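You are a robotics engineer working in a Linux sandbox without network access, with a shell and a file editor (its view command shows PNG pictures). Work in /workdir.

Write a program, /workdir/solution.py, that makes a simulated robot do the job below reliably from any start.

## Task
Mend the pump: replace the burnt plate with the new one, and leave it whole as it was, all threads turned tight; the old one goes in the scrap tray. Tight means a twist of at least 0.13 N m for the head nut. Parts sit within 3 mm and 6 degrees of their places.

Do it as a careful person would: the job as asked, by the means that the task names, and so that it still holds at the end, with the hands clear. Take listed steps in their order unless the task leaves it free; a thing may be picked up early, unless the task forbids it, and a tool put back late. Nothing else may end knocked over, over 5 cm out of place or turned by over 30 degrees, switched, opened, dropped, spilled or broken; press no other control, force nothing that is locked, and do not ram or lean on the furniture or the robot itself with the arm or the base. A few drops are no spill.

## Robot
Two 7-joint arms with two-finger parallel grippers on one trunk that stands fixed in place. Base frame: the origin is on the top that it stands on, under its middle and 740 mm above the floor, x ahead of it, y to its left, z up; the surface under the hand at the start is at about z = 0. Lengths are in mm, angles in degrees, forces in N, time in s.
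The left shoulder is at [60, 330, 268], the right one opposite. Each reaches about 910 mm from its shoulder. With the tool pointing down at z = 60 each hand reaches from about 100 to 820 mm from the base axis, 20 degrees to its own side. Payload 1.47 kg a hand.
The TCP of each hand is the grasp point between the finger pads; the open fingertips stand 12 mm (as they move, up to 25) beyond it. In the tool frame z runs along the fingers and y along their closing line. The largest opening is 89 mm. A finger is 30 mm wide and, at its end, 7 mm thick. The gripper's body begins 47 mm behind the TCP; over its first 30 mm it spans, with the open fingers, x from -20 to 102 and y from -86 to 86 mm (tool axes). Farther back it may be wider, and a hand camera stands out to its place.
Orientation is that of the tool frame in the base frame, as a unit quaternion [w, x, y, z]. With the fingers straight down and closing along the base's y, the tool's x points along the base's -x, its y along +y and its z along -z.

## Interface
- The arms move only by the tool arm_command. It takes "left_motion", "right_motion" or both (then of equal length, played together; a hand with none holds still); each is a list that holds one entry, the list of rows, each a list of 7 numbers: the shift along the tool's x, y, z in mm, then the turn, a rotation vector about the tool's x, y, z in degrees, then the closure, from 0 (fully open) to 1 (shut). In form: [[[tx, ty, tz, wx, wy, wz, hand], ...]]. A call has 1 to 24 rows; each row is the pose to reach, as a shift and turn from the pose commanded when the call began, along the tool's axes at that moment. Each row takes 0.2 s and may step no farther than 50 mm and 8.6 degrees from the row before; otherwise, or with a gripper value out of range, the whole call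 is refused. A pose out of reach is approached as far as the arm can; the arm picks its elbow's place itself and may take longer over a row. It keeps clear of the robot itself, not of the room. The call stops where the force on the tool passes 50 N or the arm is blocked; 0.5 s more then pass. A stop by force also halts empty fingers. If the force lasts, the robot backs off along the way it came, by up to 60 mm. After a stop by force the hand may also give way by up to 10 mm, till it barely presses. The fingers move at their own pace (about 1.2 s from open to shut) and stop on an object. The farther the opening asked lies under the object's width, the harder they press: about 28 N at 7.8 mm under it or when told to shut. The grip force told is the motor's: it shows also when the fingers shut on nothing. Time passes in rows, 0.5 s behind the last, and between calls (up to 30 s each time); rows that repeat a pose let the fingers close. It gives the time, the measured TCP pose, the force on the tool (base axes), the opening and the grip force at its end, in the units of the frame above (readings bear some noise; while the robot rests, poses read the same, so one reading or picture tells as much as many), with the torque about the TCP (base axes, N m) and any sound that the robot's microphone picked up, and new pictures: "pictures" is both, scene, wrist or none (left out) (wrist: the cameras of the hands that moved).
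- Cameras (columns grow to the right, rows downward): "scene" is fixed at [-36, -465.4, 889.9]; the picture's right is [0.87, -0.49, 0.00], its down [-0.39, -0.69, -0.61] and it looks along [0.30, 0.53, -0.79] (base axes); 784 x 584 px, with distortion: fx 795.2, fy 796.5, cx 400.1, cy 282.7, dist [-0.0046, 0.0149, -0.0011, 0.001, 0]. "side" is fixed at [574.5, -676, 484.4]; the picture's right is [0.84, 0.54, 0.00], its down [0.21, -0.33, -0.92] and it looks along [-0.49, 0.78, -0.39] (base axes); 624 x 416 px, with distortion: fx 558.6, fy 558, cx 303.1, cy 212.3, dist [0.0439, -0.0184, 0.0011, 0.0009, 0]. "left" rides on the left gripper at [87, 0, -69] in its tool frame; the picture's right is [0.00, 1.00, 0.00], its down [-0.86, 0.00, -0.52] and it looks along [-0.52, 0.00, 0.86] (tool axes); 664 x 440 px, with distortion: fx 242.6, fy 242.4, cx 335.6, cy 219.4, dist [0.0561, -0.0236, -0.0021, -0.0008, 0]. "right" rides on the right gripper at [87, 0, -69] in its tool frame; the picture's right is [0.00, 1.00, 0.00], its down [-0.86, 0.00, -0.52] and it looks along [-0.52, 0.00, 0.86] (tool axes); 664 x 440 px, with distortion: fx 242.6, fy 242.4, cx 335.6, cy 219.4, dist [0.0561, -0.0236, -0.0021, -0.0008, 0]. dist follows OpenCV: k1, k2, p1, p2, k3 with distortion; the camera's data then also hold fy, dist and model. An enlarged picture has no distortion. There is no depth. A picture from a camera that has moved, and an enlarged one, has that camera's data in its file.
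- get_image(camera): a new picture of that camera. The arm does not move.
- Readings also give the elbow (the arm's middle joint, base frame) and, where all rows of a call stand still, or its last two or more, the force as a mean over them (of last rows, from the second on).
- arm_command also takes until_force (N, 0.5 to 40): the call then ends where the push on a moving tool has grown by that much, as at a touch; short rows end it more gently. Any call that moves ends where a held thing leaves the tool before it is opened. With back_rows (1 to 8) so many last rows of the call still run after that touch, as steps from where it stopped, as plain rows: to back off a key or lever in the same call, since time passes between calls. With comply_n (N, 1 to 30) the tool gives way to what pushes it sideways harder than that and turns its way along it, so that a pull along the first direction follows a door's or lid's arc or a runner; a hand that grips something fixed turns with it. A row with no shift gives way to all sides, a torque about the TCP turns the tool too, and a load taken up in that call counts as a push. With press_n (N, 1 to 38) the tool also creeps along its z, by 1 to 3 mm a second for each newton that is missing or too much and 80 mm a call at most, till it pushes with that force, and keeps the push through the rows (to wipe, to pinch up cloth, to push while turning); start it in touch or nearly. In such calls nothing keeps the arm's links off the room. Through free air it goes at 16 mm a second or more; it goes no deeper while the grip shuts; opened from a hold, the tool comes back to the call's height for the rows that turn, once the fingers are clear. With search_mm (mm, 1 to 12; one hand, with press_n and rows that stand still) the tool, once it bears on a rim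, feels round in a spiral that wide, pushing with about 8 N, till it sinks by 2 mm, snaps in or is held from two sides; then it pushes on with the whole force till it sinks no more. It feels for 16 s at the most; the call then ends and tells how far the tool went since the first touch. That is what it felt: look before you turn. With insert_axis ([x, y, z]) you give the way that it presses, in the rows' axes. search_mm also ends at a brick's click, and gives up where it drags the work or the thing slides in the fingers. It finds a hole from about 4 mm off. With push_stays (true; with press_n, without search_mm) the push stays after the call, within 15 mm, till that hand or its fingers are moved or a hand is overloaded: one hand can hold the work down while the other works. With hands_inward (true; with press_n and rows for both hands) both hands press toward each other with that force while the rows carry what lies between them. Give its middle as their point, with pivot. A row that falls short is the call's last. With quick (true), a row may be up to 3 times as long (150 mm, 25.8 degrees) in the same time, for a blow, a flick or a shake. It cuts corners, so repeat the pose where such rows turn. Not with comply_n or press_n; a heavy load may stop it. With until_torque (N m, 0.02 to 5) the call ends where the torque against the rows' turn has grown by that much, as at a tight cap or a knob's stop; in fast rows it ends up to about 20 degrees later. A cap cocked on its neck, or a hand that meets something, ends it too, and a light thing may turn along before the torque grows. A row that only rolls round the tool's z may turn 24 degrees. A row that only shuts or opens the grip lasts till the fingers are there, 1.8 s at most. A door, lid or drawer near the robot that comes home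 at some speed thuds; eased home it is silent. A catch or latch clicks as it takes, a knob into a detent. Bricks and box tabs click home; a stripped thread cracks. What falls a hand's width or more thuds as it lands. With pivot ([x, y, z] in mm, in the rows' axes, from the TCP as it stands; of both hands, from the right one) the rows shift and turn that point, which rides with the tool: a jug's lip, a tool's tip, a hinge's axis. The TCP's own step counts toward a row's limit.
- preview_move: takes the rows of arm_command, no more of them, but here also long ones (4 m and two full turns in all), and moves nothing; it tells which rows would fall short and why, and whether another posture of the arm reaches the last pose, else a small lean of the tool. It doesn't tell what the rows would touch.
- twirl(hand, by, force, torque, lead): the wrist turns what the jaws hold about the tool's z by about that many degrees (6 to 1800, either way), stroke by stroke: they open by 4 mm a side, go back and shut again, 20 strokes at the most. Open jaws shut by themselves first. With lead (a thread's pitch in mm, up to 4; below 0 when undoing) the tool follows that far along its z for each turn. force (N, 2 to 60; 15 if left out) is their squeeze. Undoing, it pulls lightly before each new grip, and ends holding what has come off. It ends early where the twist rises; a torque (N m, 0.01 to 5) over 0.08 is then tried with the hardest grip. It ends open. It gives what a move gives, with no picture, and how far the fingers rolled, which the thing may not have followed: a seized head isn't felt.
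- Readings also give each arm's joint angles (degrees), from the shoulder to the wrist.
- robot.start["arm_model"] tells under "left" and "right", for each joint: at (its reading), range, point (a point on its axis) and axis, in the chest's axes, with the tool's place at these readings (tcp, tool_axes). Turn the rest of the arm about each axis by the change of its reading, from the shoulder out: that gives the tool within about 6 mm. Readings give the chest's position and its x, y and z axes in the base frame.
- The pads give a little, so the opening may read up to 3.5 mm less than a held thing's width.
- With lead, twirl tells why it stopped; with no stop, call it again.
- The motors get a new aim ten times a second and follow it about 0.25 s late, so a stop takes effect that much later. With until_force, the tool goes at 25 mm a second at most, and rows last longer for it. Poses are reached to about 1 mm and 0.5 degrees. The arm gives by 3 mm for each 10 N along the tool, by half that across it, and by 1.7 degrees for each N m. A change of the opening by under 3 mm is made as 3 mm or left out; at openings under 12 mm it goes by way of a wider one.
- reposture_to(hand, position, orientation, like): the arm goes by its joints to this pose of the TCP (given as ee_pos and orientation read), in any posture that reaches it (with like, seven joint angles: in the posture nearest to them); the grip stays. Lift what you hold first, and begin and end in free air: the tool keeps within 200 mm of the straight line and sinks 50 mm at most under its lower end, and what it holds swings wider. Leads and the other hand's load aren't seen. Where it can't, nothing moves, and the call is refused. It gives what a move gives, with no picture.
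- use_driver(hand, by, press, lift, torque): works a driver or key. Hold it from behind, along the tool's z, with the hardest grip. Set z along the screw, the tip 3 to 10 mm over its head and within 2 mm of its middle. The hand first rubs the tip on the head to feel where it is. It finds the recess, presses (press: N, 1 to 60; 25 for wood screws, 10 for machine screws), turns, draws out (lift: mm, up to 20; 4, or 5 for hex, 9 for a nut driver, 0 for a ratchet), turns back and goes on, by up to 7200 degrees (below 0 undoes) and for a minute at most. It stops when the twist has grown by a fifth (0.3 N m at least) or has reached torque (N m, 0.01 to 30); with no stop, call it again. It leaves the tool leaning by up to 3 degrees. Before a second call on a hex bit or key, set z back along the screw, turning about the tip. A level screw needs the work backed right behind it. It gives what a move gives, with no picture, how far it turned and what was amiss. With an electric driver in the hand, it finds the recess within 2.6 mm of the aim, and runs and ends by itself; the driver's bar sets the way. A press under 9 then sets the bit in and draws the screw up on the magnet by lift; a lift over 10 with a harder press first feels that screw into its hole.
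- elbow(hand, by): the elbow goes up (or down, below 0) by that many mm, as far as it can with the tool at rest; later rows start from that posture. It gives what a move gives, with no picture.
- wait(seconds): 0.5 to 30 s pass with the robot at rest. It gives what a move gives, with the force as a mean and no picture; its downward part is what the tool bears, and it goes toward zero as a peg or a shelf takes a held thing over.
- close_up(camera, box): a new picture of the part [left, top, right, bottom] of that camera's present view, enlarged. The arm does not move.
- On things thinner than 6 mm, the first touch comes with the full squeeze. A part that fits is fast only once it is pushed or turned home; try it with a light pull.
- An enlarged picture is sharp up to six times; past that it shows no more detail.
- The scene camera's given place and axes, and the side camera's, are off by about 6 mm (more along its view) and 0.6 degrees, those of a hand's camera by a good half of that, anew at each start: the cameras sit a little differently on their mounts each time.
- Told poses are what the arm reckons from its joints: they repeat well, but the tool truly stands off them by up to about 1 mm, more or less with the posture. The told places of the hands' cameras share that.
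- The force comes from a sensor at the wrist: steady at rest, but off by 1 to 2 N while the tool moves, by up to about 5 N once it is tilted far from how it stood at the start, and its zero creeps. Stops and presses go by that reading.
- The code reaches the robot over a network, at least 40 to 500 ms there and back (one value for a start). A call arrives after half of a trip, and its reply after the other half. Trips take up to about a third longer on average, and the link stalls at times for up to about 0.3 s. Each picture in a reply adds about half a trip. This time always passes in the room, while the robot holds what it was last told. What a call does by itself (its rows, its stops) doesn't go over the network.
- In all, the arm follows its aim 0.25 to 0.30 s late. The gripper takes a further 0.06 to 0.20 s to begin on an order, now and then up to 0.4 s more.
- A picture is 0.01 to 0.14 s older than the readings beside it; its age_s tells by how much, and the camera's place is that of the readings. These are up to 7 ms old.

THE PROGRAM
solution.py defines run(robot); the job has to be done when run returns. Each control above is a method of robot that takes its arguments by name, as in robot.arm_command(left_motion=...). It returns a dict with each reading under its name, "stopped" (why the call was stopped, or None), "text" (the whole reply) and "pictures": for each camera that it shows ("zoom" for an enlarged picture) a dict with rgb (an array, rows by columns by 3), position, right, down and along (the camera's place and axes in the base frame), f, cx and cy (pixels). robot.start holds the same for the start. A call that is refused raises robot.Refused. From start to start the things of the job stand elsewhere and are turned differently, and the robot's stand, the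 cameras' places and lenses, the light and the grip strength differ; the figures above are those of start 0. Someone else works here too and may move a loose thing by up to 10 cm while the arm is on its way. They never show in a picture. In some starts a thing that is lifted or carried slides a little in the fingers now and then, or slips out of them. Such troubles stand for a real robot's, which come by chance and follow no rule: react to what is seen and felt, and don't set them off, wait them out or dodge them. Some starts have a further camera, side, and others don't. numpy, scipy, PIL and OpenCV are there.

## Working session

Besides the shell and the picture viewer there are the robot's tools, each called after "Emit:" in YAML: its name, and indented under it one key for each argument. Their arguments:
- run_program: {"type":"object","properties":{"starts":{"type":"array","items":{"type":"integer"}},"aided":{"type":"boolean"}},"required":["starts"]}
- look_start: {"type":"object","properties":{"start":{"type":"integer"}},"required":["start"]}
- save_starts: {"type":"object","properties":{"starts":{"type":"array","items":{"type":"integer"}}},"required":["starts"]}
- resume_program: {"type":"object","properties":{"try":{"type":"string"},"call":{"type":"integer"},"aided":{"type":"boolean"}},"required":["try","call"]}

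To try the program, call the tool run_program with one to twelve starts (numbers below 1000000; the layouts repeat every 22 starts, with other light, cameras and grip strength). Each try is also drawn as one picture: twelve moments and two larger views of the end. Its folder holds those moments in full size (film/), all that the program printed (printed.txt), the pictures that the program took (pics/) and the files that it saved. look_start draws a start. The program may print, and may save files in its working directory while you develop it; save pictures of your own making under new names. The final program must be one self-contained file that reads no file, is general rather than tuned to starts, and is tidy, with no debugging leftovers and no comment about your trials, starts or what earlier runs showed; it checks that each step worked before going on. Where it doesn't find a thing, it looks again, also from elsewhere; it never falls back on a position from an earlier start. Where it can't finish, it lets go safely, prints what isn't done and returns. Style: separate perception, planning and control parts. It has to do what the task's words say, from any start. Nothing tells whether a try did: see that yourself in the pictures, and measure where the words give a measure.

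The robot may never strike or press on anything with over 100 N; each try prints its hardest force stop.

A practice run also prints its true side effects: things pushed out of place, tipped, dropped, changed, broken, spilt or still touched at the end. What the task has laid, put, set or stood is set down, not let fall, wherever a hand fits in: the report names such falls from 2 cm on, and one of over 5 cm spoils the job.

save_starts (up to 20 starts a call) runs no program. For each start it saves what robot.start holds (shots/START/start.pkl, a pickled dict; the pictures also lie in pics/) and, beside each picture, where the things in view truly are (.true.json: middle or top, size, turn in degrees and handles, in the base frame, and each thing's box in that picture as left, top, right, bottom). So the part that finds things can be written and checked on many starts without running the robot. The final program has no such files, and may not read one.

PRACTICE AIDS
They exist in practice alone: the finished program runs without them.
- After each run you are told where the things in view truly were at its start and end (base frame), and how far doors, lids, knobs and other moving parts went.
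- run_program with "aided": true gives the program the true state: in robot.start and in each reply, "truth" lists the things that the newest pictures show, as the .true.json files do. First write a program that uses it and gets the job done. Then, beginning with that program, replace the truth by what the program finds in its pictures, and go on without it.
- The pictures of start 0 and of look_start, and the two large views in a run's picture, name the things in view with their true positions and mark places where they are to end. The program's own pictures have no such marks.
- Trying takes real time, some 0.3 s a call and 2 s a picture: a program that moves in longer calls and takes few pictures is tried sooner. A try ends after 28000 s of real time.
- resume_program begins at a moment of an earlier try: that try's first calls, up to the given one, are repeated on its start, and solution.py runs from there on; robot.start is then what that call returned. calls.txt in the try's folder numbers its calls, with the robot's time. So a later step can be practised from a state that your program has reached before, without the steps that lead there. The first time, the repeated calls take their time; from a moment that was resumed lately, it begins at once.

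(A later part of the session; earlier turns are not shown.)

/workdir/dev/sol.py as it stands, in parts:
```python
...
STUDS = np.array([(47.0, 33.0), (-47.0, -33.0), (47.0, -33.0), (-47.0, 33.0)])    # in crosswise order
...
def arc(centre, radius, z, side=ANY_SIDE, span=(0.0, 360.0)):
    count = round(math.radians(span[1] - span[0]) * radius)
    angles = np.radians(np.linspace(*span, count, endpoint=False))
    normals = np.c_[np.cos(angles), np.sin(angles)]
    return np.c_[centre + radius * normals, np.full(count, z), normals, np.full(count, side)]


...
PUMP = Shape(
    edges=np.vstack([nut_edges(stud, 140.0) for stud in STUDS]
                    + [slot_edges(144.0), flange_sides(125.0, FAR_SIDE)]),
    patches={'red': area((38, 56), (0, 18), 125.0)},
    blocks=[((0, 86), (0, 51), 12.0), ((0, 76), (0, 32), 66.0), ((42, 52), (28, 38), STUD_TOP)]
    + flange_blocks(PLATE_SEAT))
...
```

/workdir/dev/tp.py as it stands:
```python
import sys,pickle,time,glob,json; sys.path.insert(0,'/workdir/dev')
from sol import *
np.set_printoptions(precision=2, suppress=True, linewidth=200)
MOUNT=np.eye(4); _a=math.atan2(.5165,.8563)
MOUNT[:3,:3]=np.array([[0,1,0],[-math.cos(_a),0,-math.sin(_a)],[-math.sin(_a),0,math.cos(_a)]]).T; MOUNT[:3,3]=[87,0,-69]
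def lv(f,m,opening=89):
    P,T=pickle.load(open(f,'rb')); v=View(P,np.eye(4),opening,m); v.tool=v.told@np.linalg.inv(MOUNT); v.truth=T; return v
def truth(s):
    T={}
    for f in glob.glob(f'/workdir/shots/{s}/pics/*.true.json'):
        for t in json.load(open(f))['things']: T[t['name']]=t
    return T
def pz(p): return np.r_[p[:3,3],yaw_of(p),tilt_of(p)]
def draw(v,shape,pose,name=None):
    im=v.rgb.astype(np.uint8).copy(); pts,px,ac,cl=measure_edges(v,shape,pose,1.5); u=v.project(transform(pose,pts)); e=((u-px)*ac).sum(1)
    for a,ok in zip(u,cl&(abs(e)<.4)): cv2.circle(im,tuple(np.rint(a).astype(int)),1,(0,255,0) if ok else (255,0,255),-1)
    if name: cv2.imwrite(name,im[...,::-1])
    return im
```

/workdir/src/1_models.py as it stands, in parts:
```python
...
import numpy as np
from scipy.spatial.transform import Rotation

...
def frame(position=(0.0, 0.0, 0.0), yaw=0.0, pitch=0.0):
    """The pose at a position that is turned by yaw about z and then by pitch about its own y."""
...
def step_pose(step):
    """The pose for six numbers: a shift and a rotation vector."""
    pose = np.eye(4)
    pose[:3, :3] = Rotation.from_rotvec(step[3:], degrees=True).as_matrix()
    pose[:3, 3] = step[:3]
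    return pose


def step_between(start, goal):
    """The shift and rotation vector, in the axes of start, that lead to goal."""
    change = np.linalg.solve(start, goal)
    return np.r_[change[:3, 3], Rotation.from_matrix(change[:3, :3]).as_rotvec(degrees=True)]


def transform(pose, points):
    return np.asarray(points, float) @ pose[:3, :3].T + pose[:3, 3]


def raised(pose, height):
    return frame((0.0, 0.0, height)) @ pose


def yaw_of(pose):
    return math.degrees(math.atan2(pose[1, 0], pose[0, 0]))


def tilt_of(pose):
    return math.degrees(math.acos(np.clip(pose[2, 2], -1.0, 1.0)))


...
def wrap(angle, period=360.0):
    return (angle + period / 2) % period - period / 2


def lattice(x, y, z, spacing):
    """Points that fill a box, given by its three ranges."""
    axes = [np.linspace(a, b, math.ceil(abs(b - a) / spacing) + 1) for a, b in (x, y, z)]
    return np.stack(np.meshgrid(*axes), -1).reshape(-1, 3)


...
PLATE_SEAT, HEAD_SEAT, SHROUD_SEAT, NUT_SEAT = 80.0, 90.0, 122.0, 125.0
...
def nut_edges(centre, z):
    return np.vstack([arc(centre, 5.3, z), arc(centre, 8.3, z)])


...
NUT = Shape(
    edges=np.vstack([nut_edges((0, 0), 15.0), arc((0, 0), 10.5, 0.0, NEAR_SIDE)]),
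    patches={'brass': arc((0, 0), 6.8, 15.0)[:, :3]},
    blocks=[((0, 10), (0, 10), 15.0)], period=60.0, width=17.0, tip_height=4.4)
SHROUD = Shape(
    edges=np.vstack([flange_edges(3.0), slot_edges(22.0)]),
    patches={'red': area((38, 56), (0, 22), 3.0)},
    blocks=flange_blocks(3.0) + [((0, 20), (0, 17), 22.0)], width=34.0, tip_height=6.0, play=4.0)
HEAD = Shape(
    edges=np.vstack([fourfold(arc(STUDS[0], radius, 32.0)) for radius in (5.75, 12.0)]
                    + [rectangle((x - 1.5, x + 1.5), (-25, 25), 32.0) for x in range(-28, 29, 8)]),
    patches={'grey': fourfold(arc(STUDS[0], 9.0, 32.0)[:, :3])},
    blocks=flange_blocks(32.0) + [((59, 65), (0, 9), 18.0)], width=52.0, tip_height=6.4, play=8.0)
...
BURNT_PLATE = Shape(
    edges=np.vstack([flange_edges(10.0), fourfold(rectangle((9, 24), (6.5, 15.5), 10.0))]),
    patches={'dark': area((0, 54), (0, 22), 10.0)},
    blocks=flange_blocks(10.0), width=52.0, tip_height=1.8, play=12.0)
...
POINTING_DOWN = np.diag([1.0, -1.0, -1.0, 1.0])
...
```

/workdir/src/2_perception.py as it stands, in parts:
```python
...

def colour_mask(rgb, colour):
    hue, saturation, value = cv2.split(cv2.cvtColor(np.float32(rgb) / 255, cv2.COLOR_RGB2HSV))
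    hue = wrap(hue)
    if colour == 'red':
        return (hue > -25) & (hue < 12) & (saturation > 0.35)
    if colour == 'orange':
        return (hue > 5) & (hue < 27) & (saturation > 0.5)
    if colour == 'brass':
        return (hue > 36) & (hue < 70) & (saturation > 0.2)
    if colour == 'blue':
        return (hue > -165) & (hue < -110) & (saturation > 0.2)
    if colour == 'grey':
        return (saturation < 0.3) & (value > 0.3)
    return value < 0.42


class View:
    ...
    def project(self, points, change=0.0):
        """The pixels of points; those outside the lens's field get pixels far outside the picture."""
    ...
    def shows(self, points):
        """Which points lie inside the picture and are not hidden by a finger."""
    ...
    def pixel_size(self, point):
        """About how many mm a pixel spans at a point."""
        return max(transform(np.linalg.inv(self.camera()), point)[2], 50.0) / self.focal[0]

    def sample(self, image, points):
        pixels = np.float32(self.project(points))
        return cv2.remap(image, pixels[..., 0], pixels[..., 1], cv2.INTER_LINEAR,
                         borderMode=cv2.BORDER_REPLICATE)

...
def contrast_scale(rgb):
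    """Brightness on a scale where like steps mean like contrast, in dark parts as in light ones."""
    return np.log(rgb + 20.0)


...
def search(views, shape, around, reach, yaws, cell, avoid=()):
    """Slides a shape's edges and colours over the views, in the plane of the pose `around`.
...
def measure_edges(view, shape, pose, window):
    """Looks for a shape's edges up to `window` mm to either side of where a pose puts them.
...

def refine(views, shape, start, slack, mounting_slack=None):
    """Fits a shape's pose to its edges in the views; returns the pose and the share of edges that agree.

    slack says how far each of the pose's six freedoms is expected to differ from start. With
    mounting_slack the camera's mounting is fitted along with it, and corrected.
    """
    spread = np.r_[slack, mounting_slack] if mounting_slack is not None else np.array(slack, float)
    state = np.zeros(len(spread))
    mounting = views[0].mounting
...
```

```bash
cd /workdir/dev && cat > t4.py <<'E'
from tp import *
for s in (0,1,2,3,5,6,7,10,11,14,18,21):
    D=f'/workdir/runs/007_start{s}/'; m=np.zeros(6); c=truth(s)['red air shroud']['centre']; pump=frame((c[0],c[1],0),90)
    cz=[lv(D+f'calz{i}.pkl',m) for i in range(3)]; ps=[]; t0=time.time()
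    for v in cz:
        p,sc=max((search([v],PUMP,raised(pump,z),(18,18),np.arange(-4,5,2),1.0) for z in range(-15,16,3)),key=lambda r:r[1])
        ps.append(refine([v],PUMP,p,(5,5,5,1,1,3)))
    print(s,[(np.r_[pz(p)[:3]-[c[0],c[1],0],wrap(yaw_of(p)-90),tilt_of(p)].round(1).tolist(),round(q,2)) for p,q in ps],'%.1fs'%(time.time()-t0))
    mean=np.mean([p[:3,3] for p,q in ps],0); mean[2]=0
    # joint
    from scipy.optimize import least_squares
    pts=np.c_[STUDS,np.full(4,140.)]
    px=[v.project(transform(p,pts)) for v,(p,q) in zip(cz,ps)]
    f=lambda x:np.concatenate([(v.project(transform(frame((x[0],x[1],0),x[2]),pts),x[3:])-u).ravel()*v.pixel_size(mean+[0,0,140])/.3 for v,u in zip(cz,px)]+[x[3:6]/5,x[6:]/.5])
    r=least_squares(f,np.r_[mean[:2],90,np.zeros(6)]); m[:]=r.x[3:]
    print('    cal',r.x-np.r_[c[:2],90,np.zeros(6)],'rms %.2f'%(np.sqrt(np.mean(r.fun[:-6]**2))*.3))
    p0=frame((r.x[0],r.x[1],0),r.x[2])
    print('    after',[(np.r_[pz(p)[:3]-[c[0],c[1],0],wrap(yaw_of(p)-90)].round(1).tolist(),round(q,2)) for p,q in (refine([v],PUMP,p0,(5,5,5,.3,.3,3)) for v in cz)])
E
python3 t4.py
```

```text
0 [([2.5, -4.5, 7.1, -0.0, 0.2], 0.86), ([4.5, 3.4, 7.0, -0.1, 0.2], 0.8), ([-3.7, 4.9, 7.3, -0.0, 0.3], 0.87)] 2.0s
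    cal [ 0.03  0.3  -0.07 -2.55 -0.4   8.24 -0.14 -0.02  0.02] rms 0.06
    after [([0.2, 0.3, 0.1, -0.0], 0.87), ([0.0, 0.4, -0.1, -0.1], 0.81), ([-0.2, 0.7, 0.2, -0.1], 0.87)]
1 [([3.4, 1.6, -7.7, -0.4, 0.1], 0.89), ([-1.8, 2.7, -7.3, -0.3, 0.0], 0.85), ([-2.6, -2.1, -7.6, -0.4, 0.1], 0.87)] 2.1s
    cal [ 0.16  0.03 -0.36  0.26  0.95 -8.17 -0.02  0.08  0.03] rms 0.05
    after [([0.3, 0.1, -0.2, -0.4], 0.89), ([0.1, -0.2, 0.2, -0.3], 0.85), ([0.0, 0.1, -0.0, -0.4], 0.86)]
2 [([0.6, 1.3, -0.3, -0.1, 0.2], 0.89), ([-1.9, 0.5, -0.2, -0.0, 0.2], 0.83), ([-0.4, -1.1, -0.3, -0.1, 0.1], 0.86)] 2.0s
    cal [-0.15  0.01 -0.03 -0.74 -0.93 -0.82 -0.    0.09  0.04] rms 0.13
    after [([0.1, 0.0, -0.1, -0.1], 0.89), ([-0.6, 0.1, 0.0, 0.0], 0.84), ([-0.2, 0.1, -0.1, -0.0], 0.86)]
3 [([1.5, -1.3, 1.3, -0.1, 0.1], 0.87), ([1.4, 1.8, 1.2, -0.1, 0.2], 0.83), ([-2.2, 1.8, 1.5, -0.1, 0.3], 0.82)] 1.9s
    cal [-0.02  0.19 -0.08  0.12  0.74  2.07 -0.07  0.1   0.02] rms 0.07
    after [([0.1, 0.3, -0.0, -0.1], 0.86), ([-0.1, 0.2, -0.1, -0.1], 0.83), ([-0.3, 0.4, 0.2, -0.1], 0.83)]
5 [([-0.6, -3.2, 1.4, 0.2, 0.3], 0.89), ([2.9, -0.9, 1.7, 0.1, 0.2], 0.86), ([0.6, 2.5, 1.5, 0.1, 0.2], 0.87)] 1.9s
    cal [ 0.23 -0.33  0.1  -1.68 -0.    2.03 -0.18 -0.07  0.02] rms 0.07
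    after [([0.4, -0.5, -0.1, 0.1], 0.88), ([0.1, -0.2, 0.1, 0.1], 0.87), ([0.3, -0.3, -0.0, 0.1], 0.86)]
6 [([0.7, -2.0, -2.8, -0.2, 0.2], 0.83), ([3.5, 2.2, -2.9, -0.2, 0.4], 0.79), ([-1.2, 4.7, -2.8, -0.2, 0.4], 0.85)] 1.9s
    cal [ 0.07  0.77 -0.26 -2.65  2.88 -1.49 -0.11  0.02  0.05] rms 0.10
    after [([0.2, 1.2, 0.1, -0.2], 0.83), ([0.2, 1.2, -0.0, -0.3], 0.77), ([0.0, 1.4, 0.1, -0.2], 0.84)]
7 [([0.2, 6.0, 2.1, -0.5, 0.3], 0.85), ([-6.1, -0.4, 2.2, -0.4, 0.3], 0.86), ([0.7, -6.1, 2.0, -0.4, 0.4], 0.85)] 1.9s
    cal [-0.12  0.01 -0.51 -5.28 -3.49  0.06  0.2   0.07  0.14] rms 0.04
    after [([0.0, -0.2, -0.0, -0.5], 0.85), ([0.0, 0.2, 0.1, -0.5], 0.88), ([-0.4, 0.0, -0.1, -0.5], 0.86)]
10 [([-1.6, -0.7, -0.1, -0.5, 0.5], 0.89), ([2.2, -1.0, 0.2, -0.5, 0.4], 0.86), ([1.6, 2.5, 0.6, -0.6, 0.4], 0.85)] 1.9s
    cal [ 0.33  0.45 -0.58 -0.47  1.09  0.73  0.1  -0.23 -0.11] rms 0.10
    after [([-0.1, 0.7, -0.3, -0.5], 0.89), ([0.5, 0.2, -0.0, -0.6], 0.86), ([0.3, 0.7, 0.4, -0.6], 0.85)]
11 [([-0.1, -1.8, -0.6, 0.0, 0.1], 0.89), ([1.3, -0.2, -0.7, 0.0, 0.3], 0.89), ([-0.2, 1.2, -0.8, 0.0, 0.2], 0.83)] 1.9s
    cal [-0.03 -0.16  0.03 -0.31  2.33  0.4   0.13 -0.02 -0.02] rms 0.06
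    after [([-0.0, -0.2, 0.1, 0.0], 0.89), ([-0.2, -0.3, -0.0, 0.0], 0.89), ([-0.1, -0.4, -0.1, 0.0], 0.83)]
14 [([1.0, 0.0, -0.1, -0.2, 0.3], 0.82), ([-0.7, 0.8, -0.0, -0.3, 0.5], 0.8), ([-1.1, -1.3, 0.3, -0.3, 0.5], 0.83)] 1.9s
    cal [ 0.08 -0.44 -0.23 -0.75  0.26  0.26 -0.02  0.28  0.18] rms 0.05
    after [([-0.0, -0.3, -0.2, -0.2], 0.82), ([-0.1, -0.3, -0.1, -0.2], 0.8), ([-0.1, -0.7, 0.2, -0.3], 0.84)]
18 [([0.2, -4.2, 4.7, -0.1, 0.4], 0.88), ([3.2, 1.0, 4.3, -0.2, 0.2], 0.85), ([-1.8, 3.9, 4.6, -0.1, 0.5], 0.85)] 2.0s
    cal [-0.27 -0.07 -0.18 -1.51 -0.5   5.08 -0.09 -0.19 -0.1 ] rms 0.05
    after [([-0.4, -0.4, 0.2, -0.1], 0.88), ([-0.4, -0.0, -0.2, -0.2], 0.86), ([-0.3, 0.4, 0.1, -0.1], 0.86)]
21 [([2.8, -1.4, 3.6, 0.2, 0.2], 0.84), ([1.5, 2.6, 3.7, 0.2, 0.3], 0.84), ([-2.4, 0.9, 3.9, 0.2, 0.2], 0.83)] 1.9s
    cal [ 0.34 -0.06  0.2   1.31 -0.8   4.05 -0.17  0.02 -0.01] rms 0.05
    after [([0.4, -0.2, -0.1, 0.2], 0.83), ([0.4, 0.0, -0.0, 0.2], 0.84), ([0.2, 0.1, 0.2, 0.2], 0.83)]
```

```bash
cd /workdir && python3 - <<'E'
s=open('src/2_perception.py').read()
a=s.index("def refine(")
s=s[:a]+'''def refine(view, shape, start, slack, prior=None):
    """Fits a shape's pose to its edges in a view; returns the pose and the share of edges that agree.

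    slack says how far each of the pose's six freedoms is expected to differ from prior.
    """
    prior = start if prior is None else prior
    state, stiffness = step_between(prior, start), np.array(slack, float) ** -2

    def errors(step):
        return np.sum((view.project(transform(prior @ step_pose(step), points)) - pixels) * across, 1)

    for window in (2.0, 1.5, 1.0, 0.7, 1.5):
        points, pixels, across, clear = measure_edges(view, shape, prior @ step_pose(state), window)
        if clear.sum() < 20:
            return start, 0.0
        for _ in range(3):
            error = errors(state)
            jacobian = np.column_stack([(errors(state + 0.01 * unit) - error) / 0.01 for unit in np.eye(6)])
            weight = clear / (1 + (error / (0.15 * window)) ** 2) * 1500 / len(error)
            normal = jacobian.T @ (weight[:, None] * jacobian) + np.diag(stiffness)
            state -= np.linalg.solve(normal, jacobian.T @ (weight * error) + stiffness * state)
    return prior @ step_pose(state), float(np.mean(clear & (np.abs(errors(state)) < 0.4)))


def turns(shape, span, step):
    """The turns to try, within span to either side; a round top needs none."""
    return [0.0] if shape is NUT else np.arange(-span, span + 0.1, step)


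def find_resting(view, shape, expected, depth_doubt):
    """Finds a thing that stands upright near the expected pose, in a close view.

    depth_doubt says how far the camera may be out along its view. Returns the pose, or None.
    """
    lifts = np.arange(-(depth_doubt // 3), depth_doubt // 3 + 1) * 3.0
    cell = 0.5 if shape is NUT else 1.0
    start, _ = max((search([view], shape, raised(expected, lift), (20, 20), turns(shape, 8, 2), cell)
                    for lift in lifts), key=lambda result: result[1])
    pose, agreement = refine(view, shape, start, (5, 5, 1.5, 0.5, 0.5, 0.01 if shape is NUT else 3))
    return pose if agreement > AGREEMENT else None


def find_held(view, shape, expected):
    """Finds a part that sits between the jaws about at the expected pose. Returns the pose, or None."""
    grip = frame((0.0, 0.0, shape.tip_height + 4))
    cell = 0.5 if shape is NUT else 0.8
    guesses = [expected @ grip @ frame((0, 0, lift), pitch=pitch) @ np.linalg.inv(grip)
               for lift in (0, 2.5, -2.5, -5, -7.5) for pitch in ((0,) if shape is NUT else (0, -4, 4, -8, 8))]
    found = sorted((search([view], shape, guess, (14, 3), [0.0], cell) for guess in guesses),
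                   key=lambda result: -result[1])
    slack = (8, 1, 4, 0.5, 3, 0.01) if shape is NUT else (8, 2, 4, 1, 5, 1)
    pose, agreement = max((refine(view, shape, start, slack, expected) for start, _ in found[:3]),
                          key=lambda result: result[1])
    return pose if agreement > AGREEMENT else None


def calibrate(views, sightings):
    """Corrects a camera's mounting so that its sightings of the pump, from several sides, agree.

    Returns the pump's pose.
    """
    corners = np.c_[STUDS, np.full(len(STUDS), NUT_SEAT + NUT.height)]
    pixels = [view.project(transform(pose, corners)) for view, pose in zip(views, sightings)]
    sizes = [view.pixel_size(transform(pose, corners).mean(0)) for view, pose in zip(views, sightings)]

    def errors(state):
        points = transform(frame((*state[:2], 0.0), state[2]), corners)
        misfit = [(view.project(points, state[3:]) - seen).ravel() * size / 0.3
                  for view, seen, size in zip(views, pixels, sizes)]
        return np.concatenate(misfit + [state[3:6] / 5.0, state[6:] / 0.5])

    state = least_squares(errors, np.r_[sightings[0][:2, 3], yaw_of(sightings[0]), np.zeros(6)]).x
    views[0].mounting += state[3:]
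    return frame((*state[:2], 0.0), state[2])
'''
s=s.replace('''def colour_mask(''','''AGREEMENT = 0.5       # the share of a thing's edges that must be seen where its pose puts them


def colour_mask(''',1)
open('src/2_perception.py','w').write(s)
s=open('src/1_models.py').read().replace("from scipy.spatial","from scipy.optimize import least_squares\nfrom scipy.spatial"); open('src/1_models.py','w').write(s)
E
cat src/[0-9]*.py > dev/sol.py; cd dev; cat >> tp.py <<'E'
import sol
_r=sol.refine; Q=[]
def _refine(*a,**k): r=_r(*a,**k); Q.append(round(r[1],2)); return r
sol.refine=_refine
def cal(s):
    D=f'/workdir/runs/007_start{s}/'; m=np.zeros(6); c=truth(s)['red air shroud']['centre']; pump=frame((c[0],c[1],0),90)
    cz=[lv(D+f'calz{i}.pkl',m) for i in range(3)]
    return m,calibrate(cz,[find_resting(v,PUMP,pump,15) for v in cz])
E
cat > t5.py <<'E'
from tp import *
ims=[]
def tv(v,name,near):
    T=[t for t in v.truth if t['name']==name]; return min(T,key=lambda t:np.linalg.norm(np.array(t['centre'])-near)) if T else None
for s in (18,6):
    m,pump=cal(s); D=f'/workdir/runs/008_start{s}/'
    for f,shape,name,w,dz in [(f'held{i}z',NUT,'head nut',17,29.5) for i in range(4)]+[('red_heldz',SHROUD,'red air shroud',34,31),('fin_heldz',HEAD,'finned cylinder head',52,29),('bur_heldz',BURNT_PLATE,'burnt plate',52,23.5)]:
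        v=lv(D+f+'.pkl',m,w); exp=v.tool@POINTING_DOWN@frame((0,0,-dz)); Q.clear(); t0=time.time(); p=find_held(v,shape,exp)
        print(s,f,None if p is None else step_between(exp,p),Q,'%.1fs'%(time.time()-t0)); 
        if s==18 and f not in('held2z','held3z'): ims.append(draw(v,shape,exp if p is None else p))
    for f,shape,name,w,z in [(f'nut{i}z',NUT,'head nut',30,0) for i in range(4)]+[('red_tablez',SHROUD,'red air shroud',89,0),('fin_tablez',HEAD,'finned cylinder head',89,0),('red_onz',SHROUD,'red air shroud',89,122),('fin_onz',HEAD,'finned cylinder head',89,90),('bur_onz',BURNT_PLATE,'burnt plate',89,80),('tray_donez',BURNT_PLATE,'burnt plate',70,4)]:
        v=lv(D+f+'.pkl',m,w); t=tv(v,name,v.tool[:3,3]); 
        if t is None: continue
        exp=frame((t['centre'][0],t['centre'][1],z),t['yaw']); Q.clear(); t0=time.time(); p=find_resting(v,shape,exp@frame((7,-5,0),3),0)
        print(s,f,None if p is None else step_between(exp,p),Q,t['tilt'],'%.1fs'%(time.time()-t0))
        if s==18 and f not in('nut1z','nut2z','nut3z'): ims.append(draw(v,shape,exp if p is None else p))
ims=[cv2.resize(i,(498,330)) for i in ims]
cv2.imwrite('/workdir/view/a.png',np.vstack([np.hstack(ims[i:i+4]) for i in (0,4,8)])[...,::-1])
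E
python3 t5.py
```

```text
18 held0z [-3.07  0.52 -2.03 -0.13  2.07  0.  ] [0.75, 0.75, 0.7] 0.1s
18 held1z [-2.69  0.57 -2.27  0.01  2.45 -0.  ] [0.57, 0.79, 0.81] 0.1s
18 held2z [-0.08  0.64 -0.23 -0.07  0.16  0.  ] [0.88, 0.85, 0.86] 0.1s
18 held3z [ 0.05  0.66 -0.33 -0.    0.21  0.  ] [0.84, 0.83, 0.79] 0.1s
18 red_heldz [-1.39  0.59 -1.3  -0.29 -0.33  0.11] [0.93, 0.83, 0.93] 0.9s
18 fin_heldz [-1.08  0.43 -1.84 -0.16 -0.11  0.08] [0.88, 0.36, 0.88] 0.6s
18 bur_heldz [-0.66  0.65  0.01 -0.14  0.09 -0.04] [0.95, 0.79, 0.95] 0.6s
18 nut0z [-0.76 -0.31 -1.37 -0.35  0.61  3.  ] [0.79] 0 0.0s
18 nut1z [-0.61  1.4  -1.27  0.69 -0.03  3.  ] [0.8] 0 0.0s
18 nut2z [ 0.05  1.66 -1.42  0.67  0.    3.  ] [0.79] 0 0.1s
18 nut3z [ 0.56  0.91 -1.07  0.69 -0.01  3.  ] [0.8] 0 0.0s
18 red_tablez [ 0.02 -0.05 -0.18  0.12  0.08 -0.27] [1.0] 0 0.1s
18 fin_tablez None [0.34] 10 0.1s
18 red_onz [ 0.19 -0.36  0.06  0.02  0.09 -0.18] [0.89] 0 0.1s
18 fin_onz [-0.13 -0.14 -0.26  0.05  0.06 -0.2 ] [0.92] 0 0.1s
18 bur_onz [ 0.16 -0.    0.02  0.08 -0.15 -0.2 ] [0.73] 0 0.1s
18 tray_donez [ 0.54 -0.44 -0.38  0.01 -0.21 -0.02] [0.98] 0 0.1s
6 held0z [-2.12  0.5  -1.77 -0.11  2.41  0.  ] [0.84, 0.85, 0.85] 0.1s
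6 held1z [-4.95  0.3  -9.05 -0.15 -5.29 -0.  ] [0.27, 0.41, 0.59] 0.1s
6 held2z [ 0.43  0.61  0.12  0.04  0.33 -0.  ] [0.89, 0.42, 0.41] 0.1s
6 held3z [ 0.24  0.63 -0.14  0.05  0.63 -0.  ] [0.39, 0.93, 0.56] 0.1s
6 red_heldz [-1.    0.55  0.06 -0.4   0.3  -0.25] [0.89, 0.89, 0.89] 0.9s
6 fin_heldz [-0.    0.29 -1.37 -0.53  0.14 -0.27] [0.82, 0.37, 0.43] 0.7s
6 bur_heldz [-0.69  0.6  -0.34 -0.21  0.17 -0.23] [0.93, 0.93, 0.64] 0.7s
6 nut0z [-0.36 -0.16 -1.14 -0.02  0.49  3.  ] [0.75] 0 0.0s
6 nut1z [ 0.49  0.44 -1.    0.44 -0.21  3.  ] [0.77] 0 0.1s
6 nut2z [ 0.33  0.89 -1.06  0.44 -0.19  3.  ] [0.77] 0 0.0s
6 nut3z [ 0.32  1.03 -1.06  0.41 -0.24  3.  ] [0.77] 0 0.0s
6 red_tablez [-1.06  1.16  0.12  0.15  0.14 -0.49] [0.99] 0 0.1s
6 fin_tablez [-0.74  0.43  0.15  0.06  0.08  0.12] [0.96] 0 0.1s
6 red_onz [-0.61  0.36  0.13  0.15  0.26 -0.24] [0.88] 0 0.1s
6 fin_onz [-0.94  0.44 -0.07  0.04  0.13 -0.18] [0.87] 0 0.1s
6 bur_onz [-0.8   0.49 -0.01  0.08 -0.   -0.24] [0.75] 0 0.1s
6 tray_donez None [0.31] 0 0.1s
```

View /workdir/view/a.png

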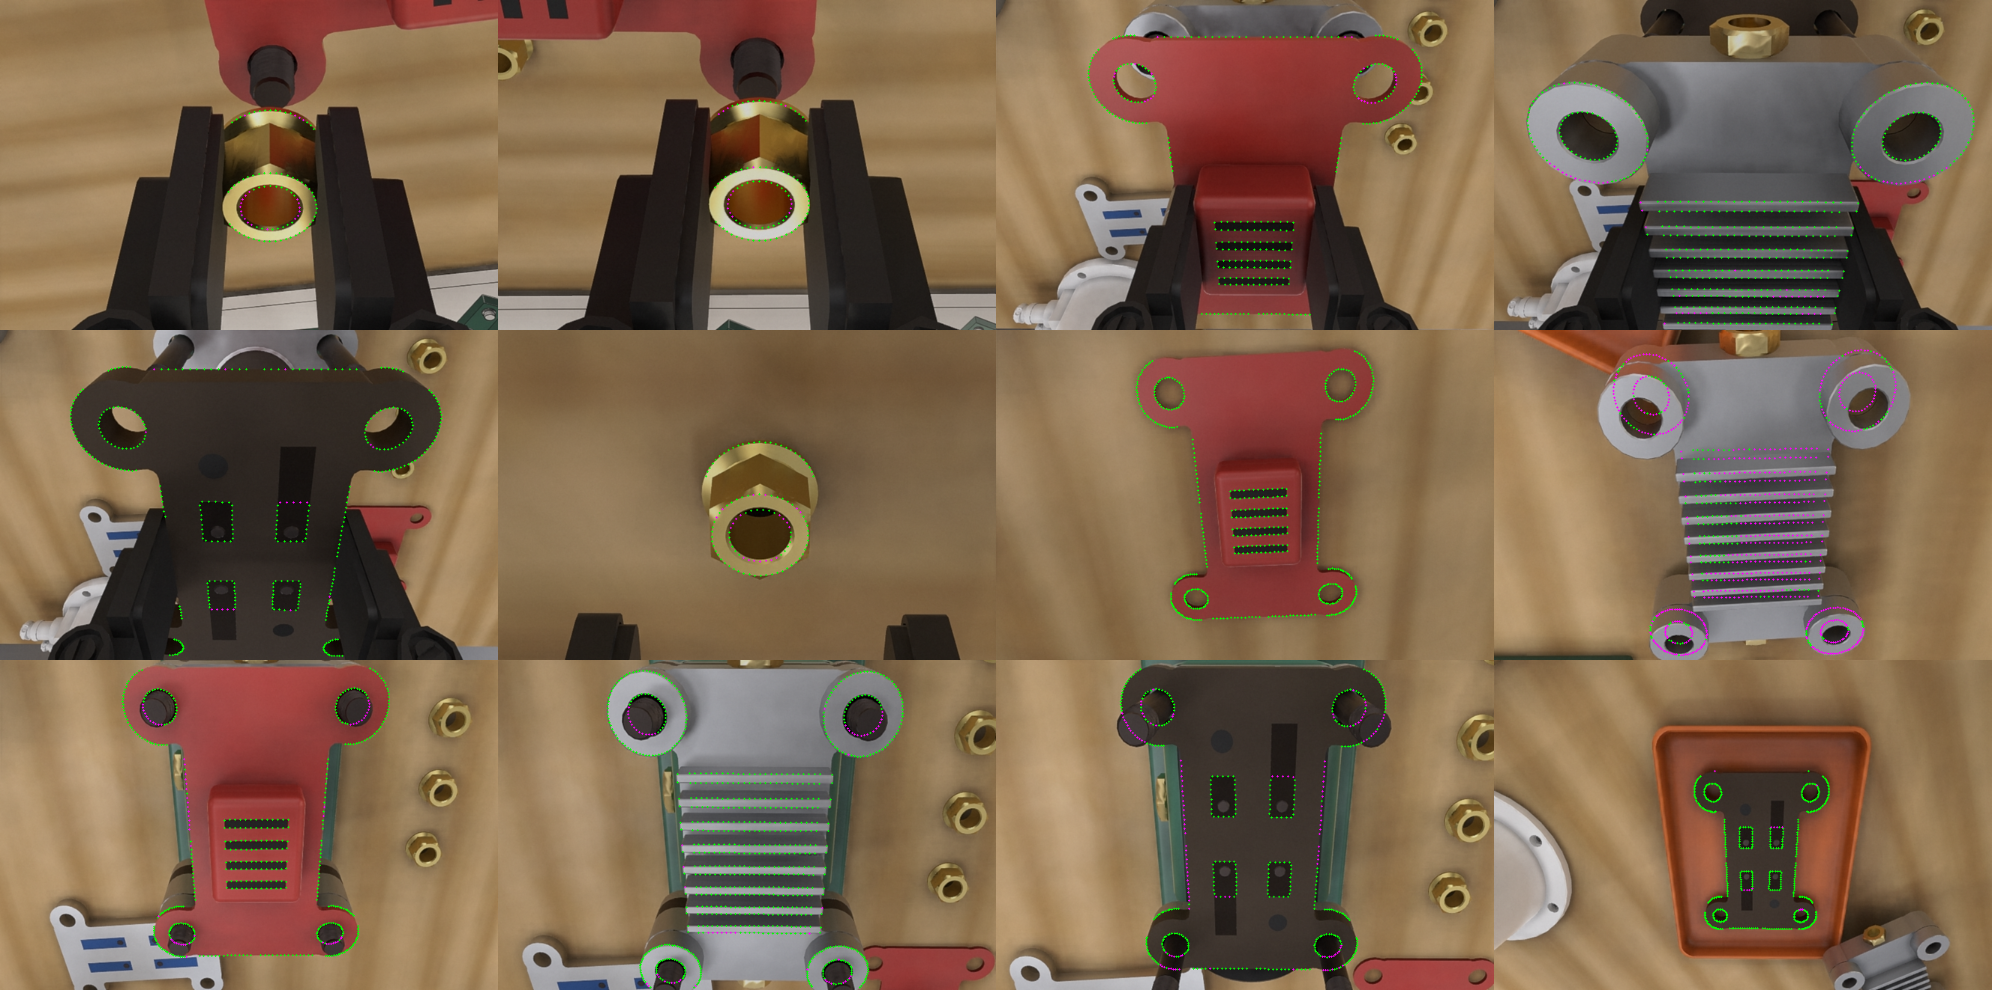

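```bash
cd /workdir/dev && cat > t6.py <<'E'
from tp import *
import dataclasses
ims=[]
OUT=dataclasses.replace(NUT,edges=arc((0,0),8.3,15.))
for s in (18,6):
    m,pump=cal(s); D=f'/workdir/runs/008_start{s}/'
    for f in ['held0z','held1z','held2z','held3z','nut0z','nut2z']:
        v=lv(D+f+'.pkl',m,17 if f[0]=='h' else 30)
        exp=v.tool@POINTING_DOWN@frame((0,0,-29.5))
        if f[0]=='n': exp[2,3]=0
        p,sc=search([v],NUT,exp,(8,8),[0],.5); p,q=refine(v,OUT,p,(5,5,.01,.01,.01,.01)); 
        xs=np.arange(-13,13,.08); pl=np.dstack([*np.meshgrid(xs,xs),np.full((len(xs),)*2,15.)])
        im=v.sample(v.rgb,transform(p,pl)).astype(np.uint8).copy()
        for r in (5,6,7,8,9): cv2.ellipse(im,(162,162),(int(r/.08),)*2,0,80,100,(0,255,0),1);cv2.ellipse(im,(162,162),(int(r/.08),)*2,0,260,280,(0,255,0),1)
        ims.append(im)
        r=np.arange(4,10,.05); a=np.radians(np.arange(0,360,4)); P=np.dstack([np.outer(np.cos(a),r),np.outer(np.sin(a),r),np.full((len(a),len(r)),15.)])
        g=np.median(np.linalg.norm(np.gradient(contrast_scale(v.sample(v.rgb,transform(p,P))),r,axis=1),axis=2),0)
        pk=[(round(r[i],2).item(),round(g[i].item(),1)) for i in range(1,len(r)-1) if g[i]>=g[i-1] and g[i]>g[i+1] and g[i]>.25]
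        print(s,f,step_between(exp,p)[:3],q,pk)
cv2.imwrite('/workdir/view/a.png',np.vstack([np.hstack(ims[:6]),np.hstack(ims[6:])])[...,::-1])
E
python3 t6.py
```

```text
18 held0z [-0.32  0.69 -0.  ] 1.0 [(4.2, 0.3), (4.55, 0.4), (4.7, 0.5), (5.1, 0.5), (5.3, 0.5), (5.7, 6.6), (8.25, 6.3)]
18 held1z [ 0.38  0.66 -0.  ] 1.0 [(4.4, 0.4), (4.55, 0.5), (4.7, 0.6), (4.95, 0.3), (5.35, 0.6), (5.7, 7.5), (8.2, 7.6)]
18 held2z [ 0.2   0.68 -0.  ] 1.0 [(4.3, 0.3), (4.4, 0.4), (4.5, 0.4), (4.65, 0.4), (4.8, 0.4), (4.9, 0.4), (5.2, 0.3), (5.7, 6.4), (8.2, 6.9)]
18 held3z [ 0.44  0.67 -0.  ] 1.0 [(4.3, 0.3), (4.45, 0.4), (4.6, 0.5), (4.85, 0.4), (5.05, 0.4), (5.15, 0.4), (5.25, 0.4), (5.7, 6.6), (8.2, 6.4)]
18 nut0z [-2.25  0.59 -0.  ] 0.8846153846153846 [(4.6, 0.4), (4.95, 0.9), (5.05, 0.7), (5.4, 0.5), (5.5, 0.5), (5.85, 3.2), (8.3, 2.8)]
18 nut2z [-2.17 -2.05 -0.  ] 0.8653846153846154 [(4.75, 0.5), (4.85, 0.7), (5.0, 1.3), (5.2, 0.4), (5.4, 0.5), (5.5, 0.5), (5.85, 3.0), (8.3, 2.6), (8.55, 0.4)]
6 held0z [0.27 0.63 0.  ] 1.0 [(4.35, 0.3), (4.8, 0.5), (5.0, 0.5), (5.1, 0.6), (5.2, 0.6), (5.7, 8.4), (8.3, 6.9)]
6 held1z [ 3.28 -1.27 -0.  ] 0.5121951219512195 [(5.5, 0.3), (5.75, 0.4), (5.95, 0.4), (6.15, 0.4), (6.4, 0.3), (6.5, 0.3), (7.0, 0.3), (7.2, 0.3), (7.35, 0.4), (7.55, 0.3), (7.85, 0.4), (8.0, 0.6), (8.15, 0.5)]
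6 held2z [3.41 0.59 0.  ] 0.4222222222222222 [(6.65, 0.4), (6.85, 0.4), (7.0, 0.4), (7.1, 0.4), (7.35, 0.4), (7.7, 0.4), (8.0, 0.4), (8.2, 0.4), (8.4, 0.3)]
6 held3z [ 2.71 -1.23 -0.  ] 0.6097560975609756 [(5.75, 0.3), (5.85, 0.3), (6.0, 0.3), (6.3, 0.4), (6.65, 0.3), (6.95, 0.3), (7.05, 0.3), (7.2, 0.3), (7.35, 0.3), (7.6, 0.3), (7.85, 0.3), (8.05, 0.5), (8.2, 0.5), (8.35, 0.4), (8.6, 0.3)]
6 nut0z [-1.05  0.41 -0.  ] 0.8269230769230769 [(4.8, 0.6), (4.9, 0.9), (5.35, 0.4), (5.9, 3.8), (8.3, 1.4)]
6 nut2z [ 0.77 -0.14 -0.  ] 0.8269230769230769 [(4.65, 0.4), (4.95, 0.9), (5.4, 0.5), (5.85, 4.2), (8.3, 1.5)]
```

View /workdir/view/a.png

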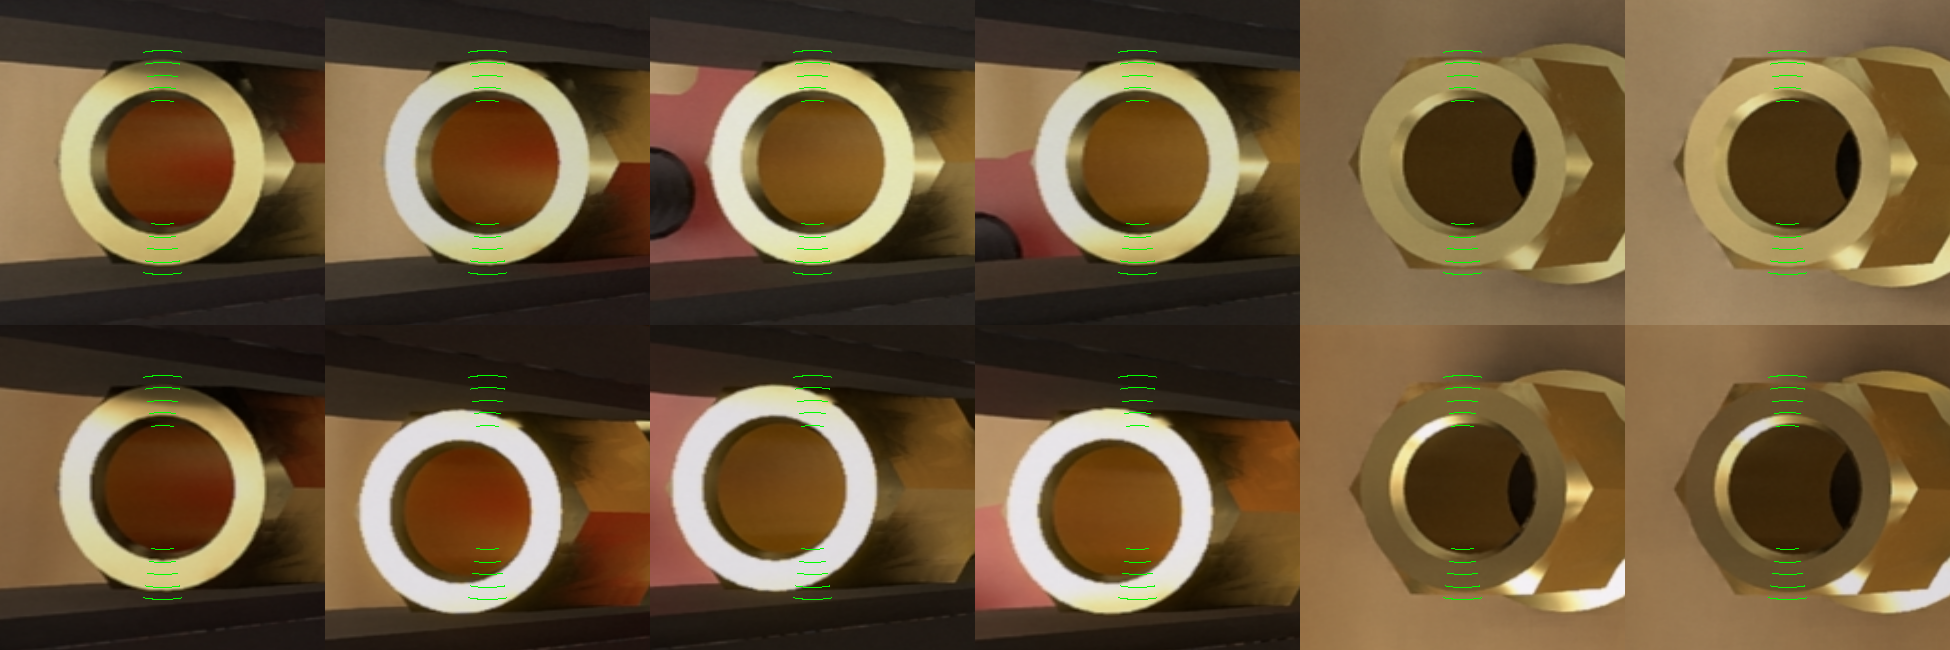

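```bash
cd /workdir && python3 - <<'E'
s=open('src/1_models.py').read()
s=s.replace("arc(centre, 5.3, z), arc(centre, 8.3, z)","arc(centre, 5.75, z), arc(centre, 8.22, z)")
s=s.replace("patches={'brass': arc((0, 0), 6.8, 15.0)[:, :3]}","patches={'bore': arc((0, 0), 3.0, 15.0)[:, :3]}")
open('src/1_models.py','w').write(s)
s=open('src/2_perception.py').read()
s=s.replace("""    if colour == 'brass':
        return (hue > 36) & (hue < 70) & (saturation > 0.2)
""","""    if colour == 'bore':
        return ((hue > 0) & (hue < 60) & (saturation > 0.5)) | (value < 0.2)
""")
open('src/2_perception.py','w').write(s)
E
cat src/[0-9]*.py > dev/sol.py; cd dev; python3 t5.py | grep "held[0-9]\|nut"; cat > t7.py <<'E'
from tp import *
for s in (0,1,2,6,14):
    Q.clear(); m,p=cal(s); print(s,m,pz(p),Q)
ims=[]
for s in (0,1,3,6,7,10,14,21):
    D=f'/workdir/runs/007_start{s}/'; v=lv(D+'ov_r1.pkl',np.zeros(6))
    rgb=cv2.GaussianBlur(v.rgb,(0,0),1.0); L=np.log(rgb+5); ch=np.dstack([L[...,0]-L[...,1],L[...,1]-L[...,2]])
    pts=lattice((120,400),(-450,150),(0,0),15)[None]; ok=v.shows(pts)[0]; S=v.sample(ch,pts)[0][ok]; med=np.median(S,0); Lm=np.median(v.sample(L[...,1].copy(),pts)[0][ok])
    d=ch-med; print(s,med,np.percentile(S-med,[15,85],axis=0).T.ravel(),Lm)
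    mask=(abs(d[...,0]-.3*d[...,1])<.09)&(d[...,1]>-.22)&(d[...,1]<.3)&(abs(L[...,1]-Lm+.2)<.7)
    im=v.rgb.astype(np.uint8).copy(); im[mask]=im[mask]*[.3,1,.3]; ims.append(cv2.resize(im,(498,330)))
cv2.imwrite('/workdir/view/a.png',np.vstack([np.hstack(ims[:4]),np.hstack(ims[4:])])[...,::-1])
E
python3 t7.py
```

```text
18 held0z [-3.03  0.51 -2.2  -0.05  1.83  0.  ] [0.96, 0.96, 0.96] 0.1s
18 held1z [-2.62  0.55 -2.46  0.02  1.98 -0.  ] [0.96, 0.96, 0.96] 0.1s
18 held2z [-2.67  0.5  -2.34 -0.08  2.01  0.  ] [0.92, 0.92, 0.92] 0.1s
18 held3z [-2.59  0.54 -2.48  0.01  2.07 -0.  ] [0.95, 0.88, 0.95] 0.1s
18 nut0z [-0.47 -0.16 -0.9  -0.37  0.62  3.  ] [0.79] 0 0.0s
18 nut1z [-0.62  1.08 -0.8   0.69 -0.02  3.  ] [0.77] 0 0.0s
18 nut2z [ 0.05  1.3  -0.89  0.68  0.    3.  ] [0.76] 0 0.0s
18 nut3z [ 0.57  0.59 -0.6   0.69  0.02  3.  ] [0.78] 0 0.0s
6 held0z [-2.15  0.49 -2.05 -0.07  2.13  0.  ] [0.97, 0.97, 0.97] 0.1s
6 held1z [ 0.14  0.52 -1.16 -0.11  0.14 -0.  ] [0.94, 0.94, 0.94] 0.1s
6 held2z [-1.77  0.5  -1.88  0.02  1.8   0.  ] [0.89, 0.92, 0.89] 0.1s
6 held3z [ 0.11  0.59 -0.51  0.07  0.41 -0.  ] [0.95, 0.95, 0.95] 0.1s
6 nut0z [-0.04  0.02 -0.56 -0.15  0.55  3.  ] [0.72] 0 0.0s
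6 nut1z [ 0.5   0.1  -0.46  0.56 -0.22  3.  ] [0.73] 0 0.0s
6 nut2z [ 0.32  0.48 -0.41  0.58 -0.14  3.  ] [0.72] 0 0.0s
6 nut3z [ 0.32  0.64 -0.4   0.6  -0.16  3.  ] [0.75] 0 0.0s
0 [-2.46 -0.44  8.38 -0.12 -0.04  0.01] [200.02 -69.7    0.    89.95   0.  ] [0.76, 0.7, 0.77]
1 [ 0.28  0.78 -8.03 -0.05  0.07  0.02] [ 200.15 -469.97    0.     89.64    0.  ] [0.78, 0.73, 0.73]
2 [-0.72 -1.04 -0.68 -0.02  0.08  0.04] [ 249.84 -420.01    0.     89.98    0.  ] [0.75, 0.74, 0.74]
6 [-2.62  2.77 -1.35 -0.12  0.01  0.04] [200.05 -69.24   0.    89.76   0.  ] [0.7, 0.64, 0.73]
14 [-0.66 -0.02  0.47 -0.08  0.25  0.17] [ 200.06 -170.46    0.     89.78    0.  ] [0.74, 0.72, 0.74]
0 [0.17 0.33] [-0.12  0.03 -0.2   0.06] 4.9885087
1 [0.2  0.33] [-0.03  0.17 -0.05  0.06] 5.1018343
3 [0.26 0.41] [-0.04  0.41 -0.17  0.05] 4.7219744
6 [0.26 0.39] [-0.09  0.04 -0.18  0.05] 4.5622797
7 [0.23 0.38] [-0.03  0.32 -0.06  0.07] 5.0266137
10 [0.22 0.34] [-0.03  0.34 -0.16  0.07] 5.0627584
14 [0.19 0.34] [-0.09  0.06 -0.19  0.06] 4.970332
21 [0.26 0.37] [-0.02  0.04 -0.06  0.06] 5.0404906
```

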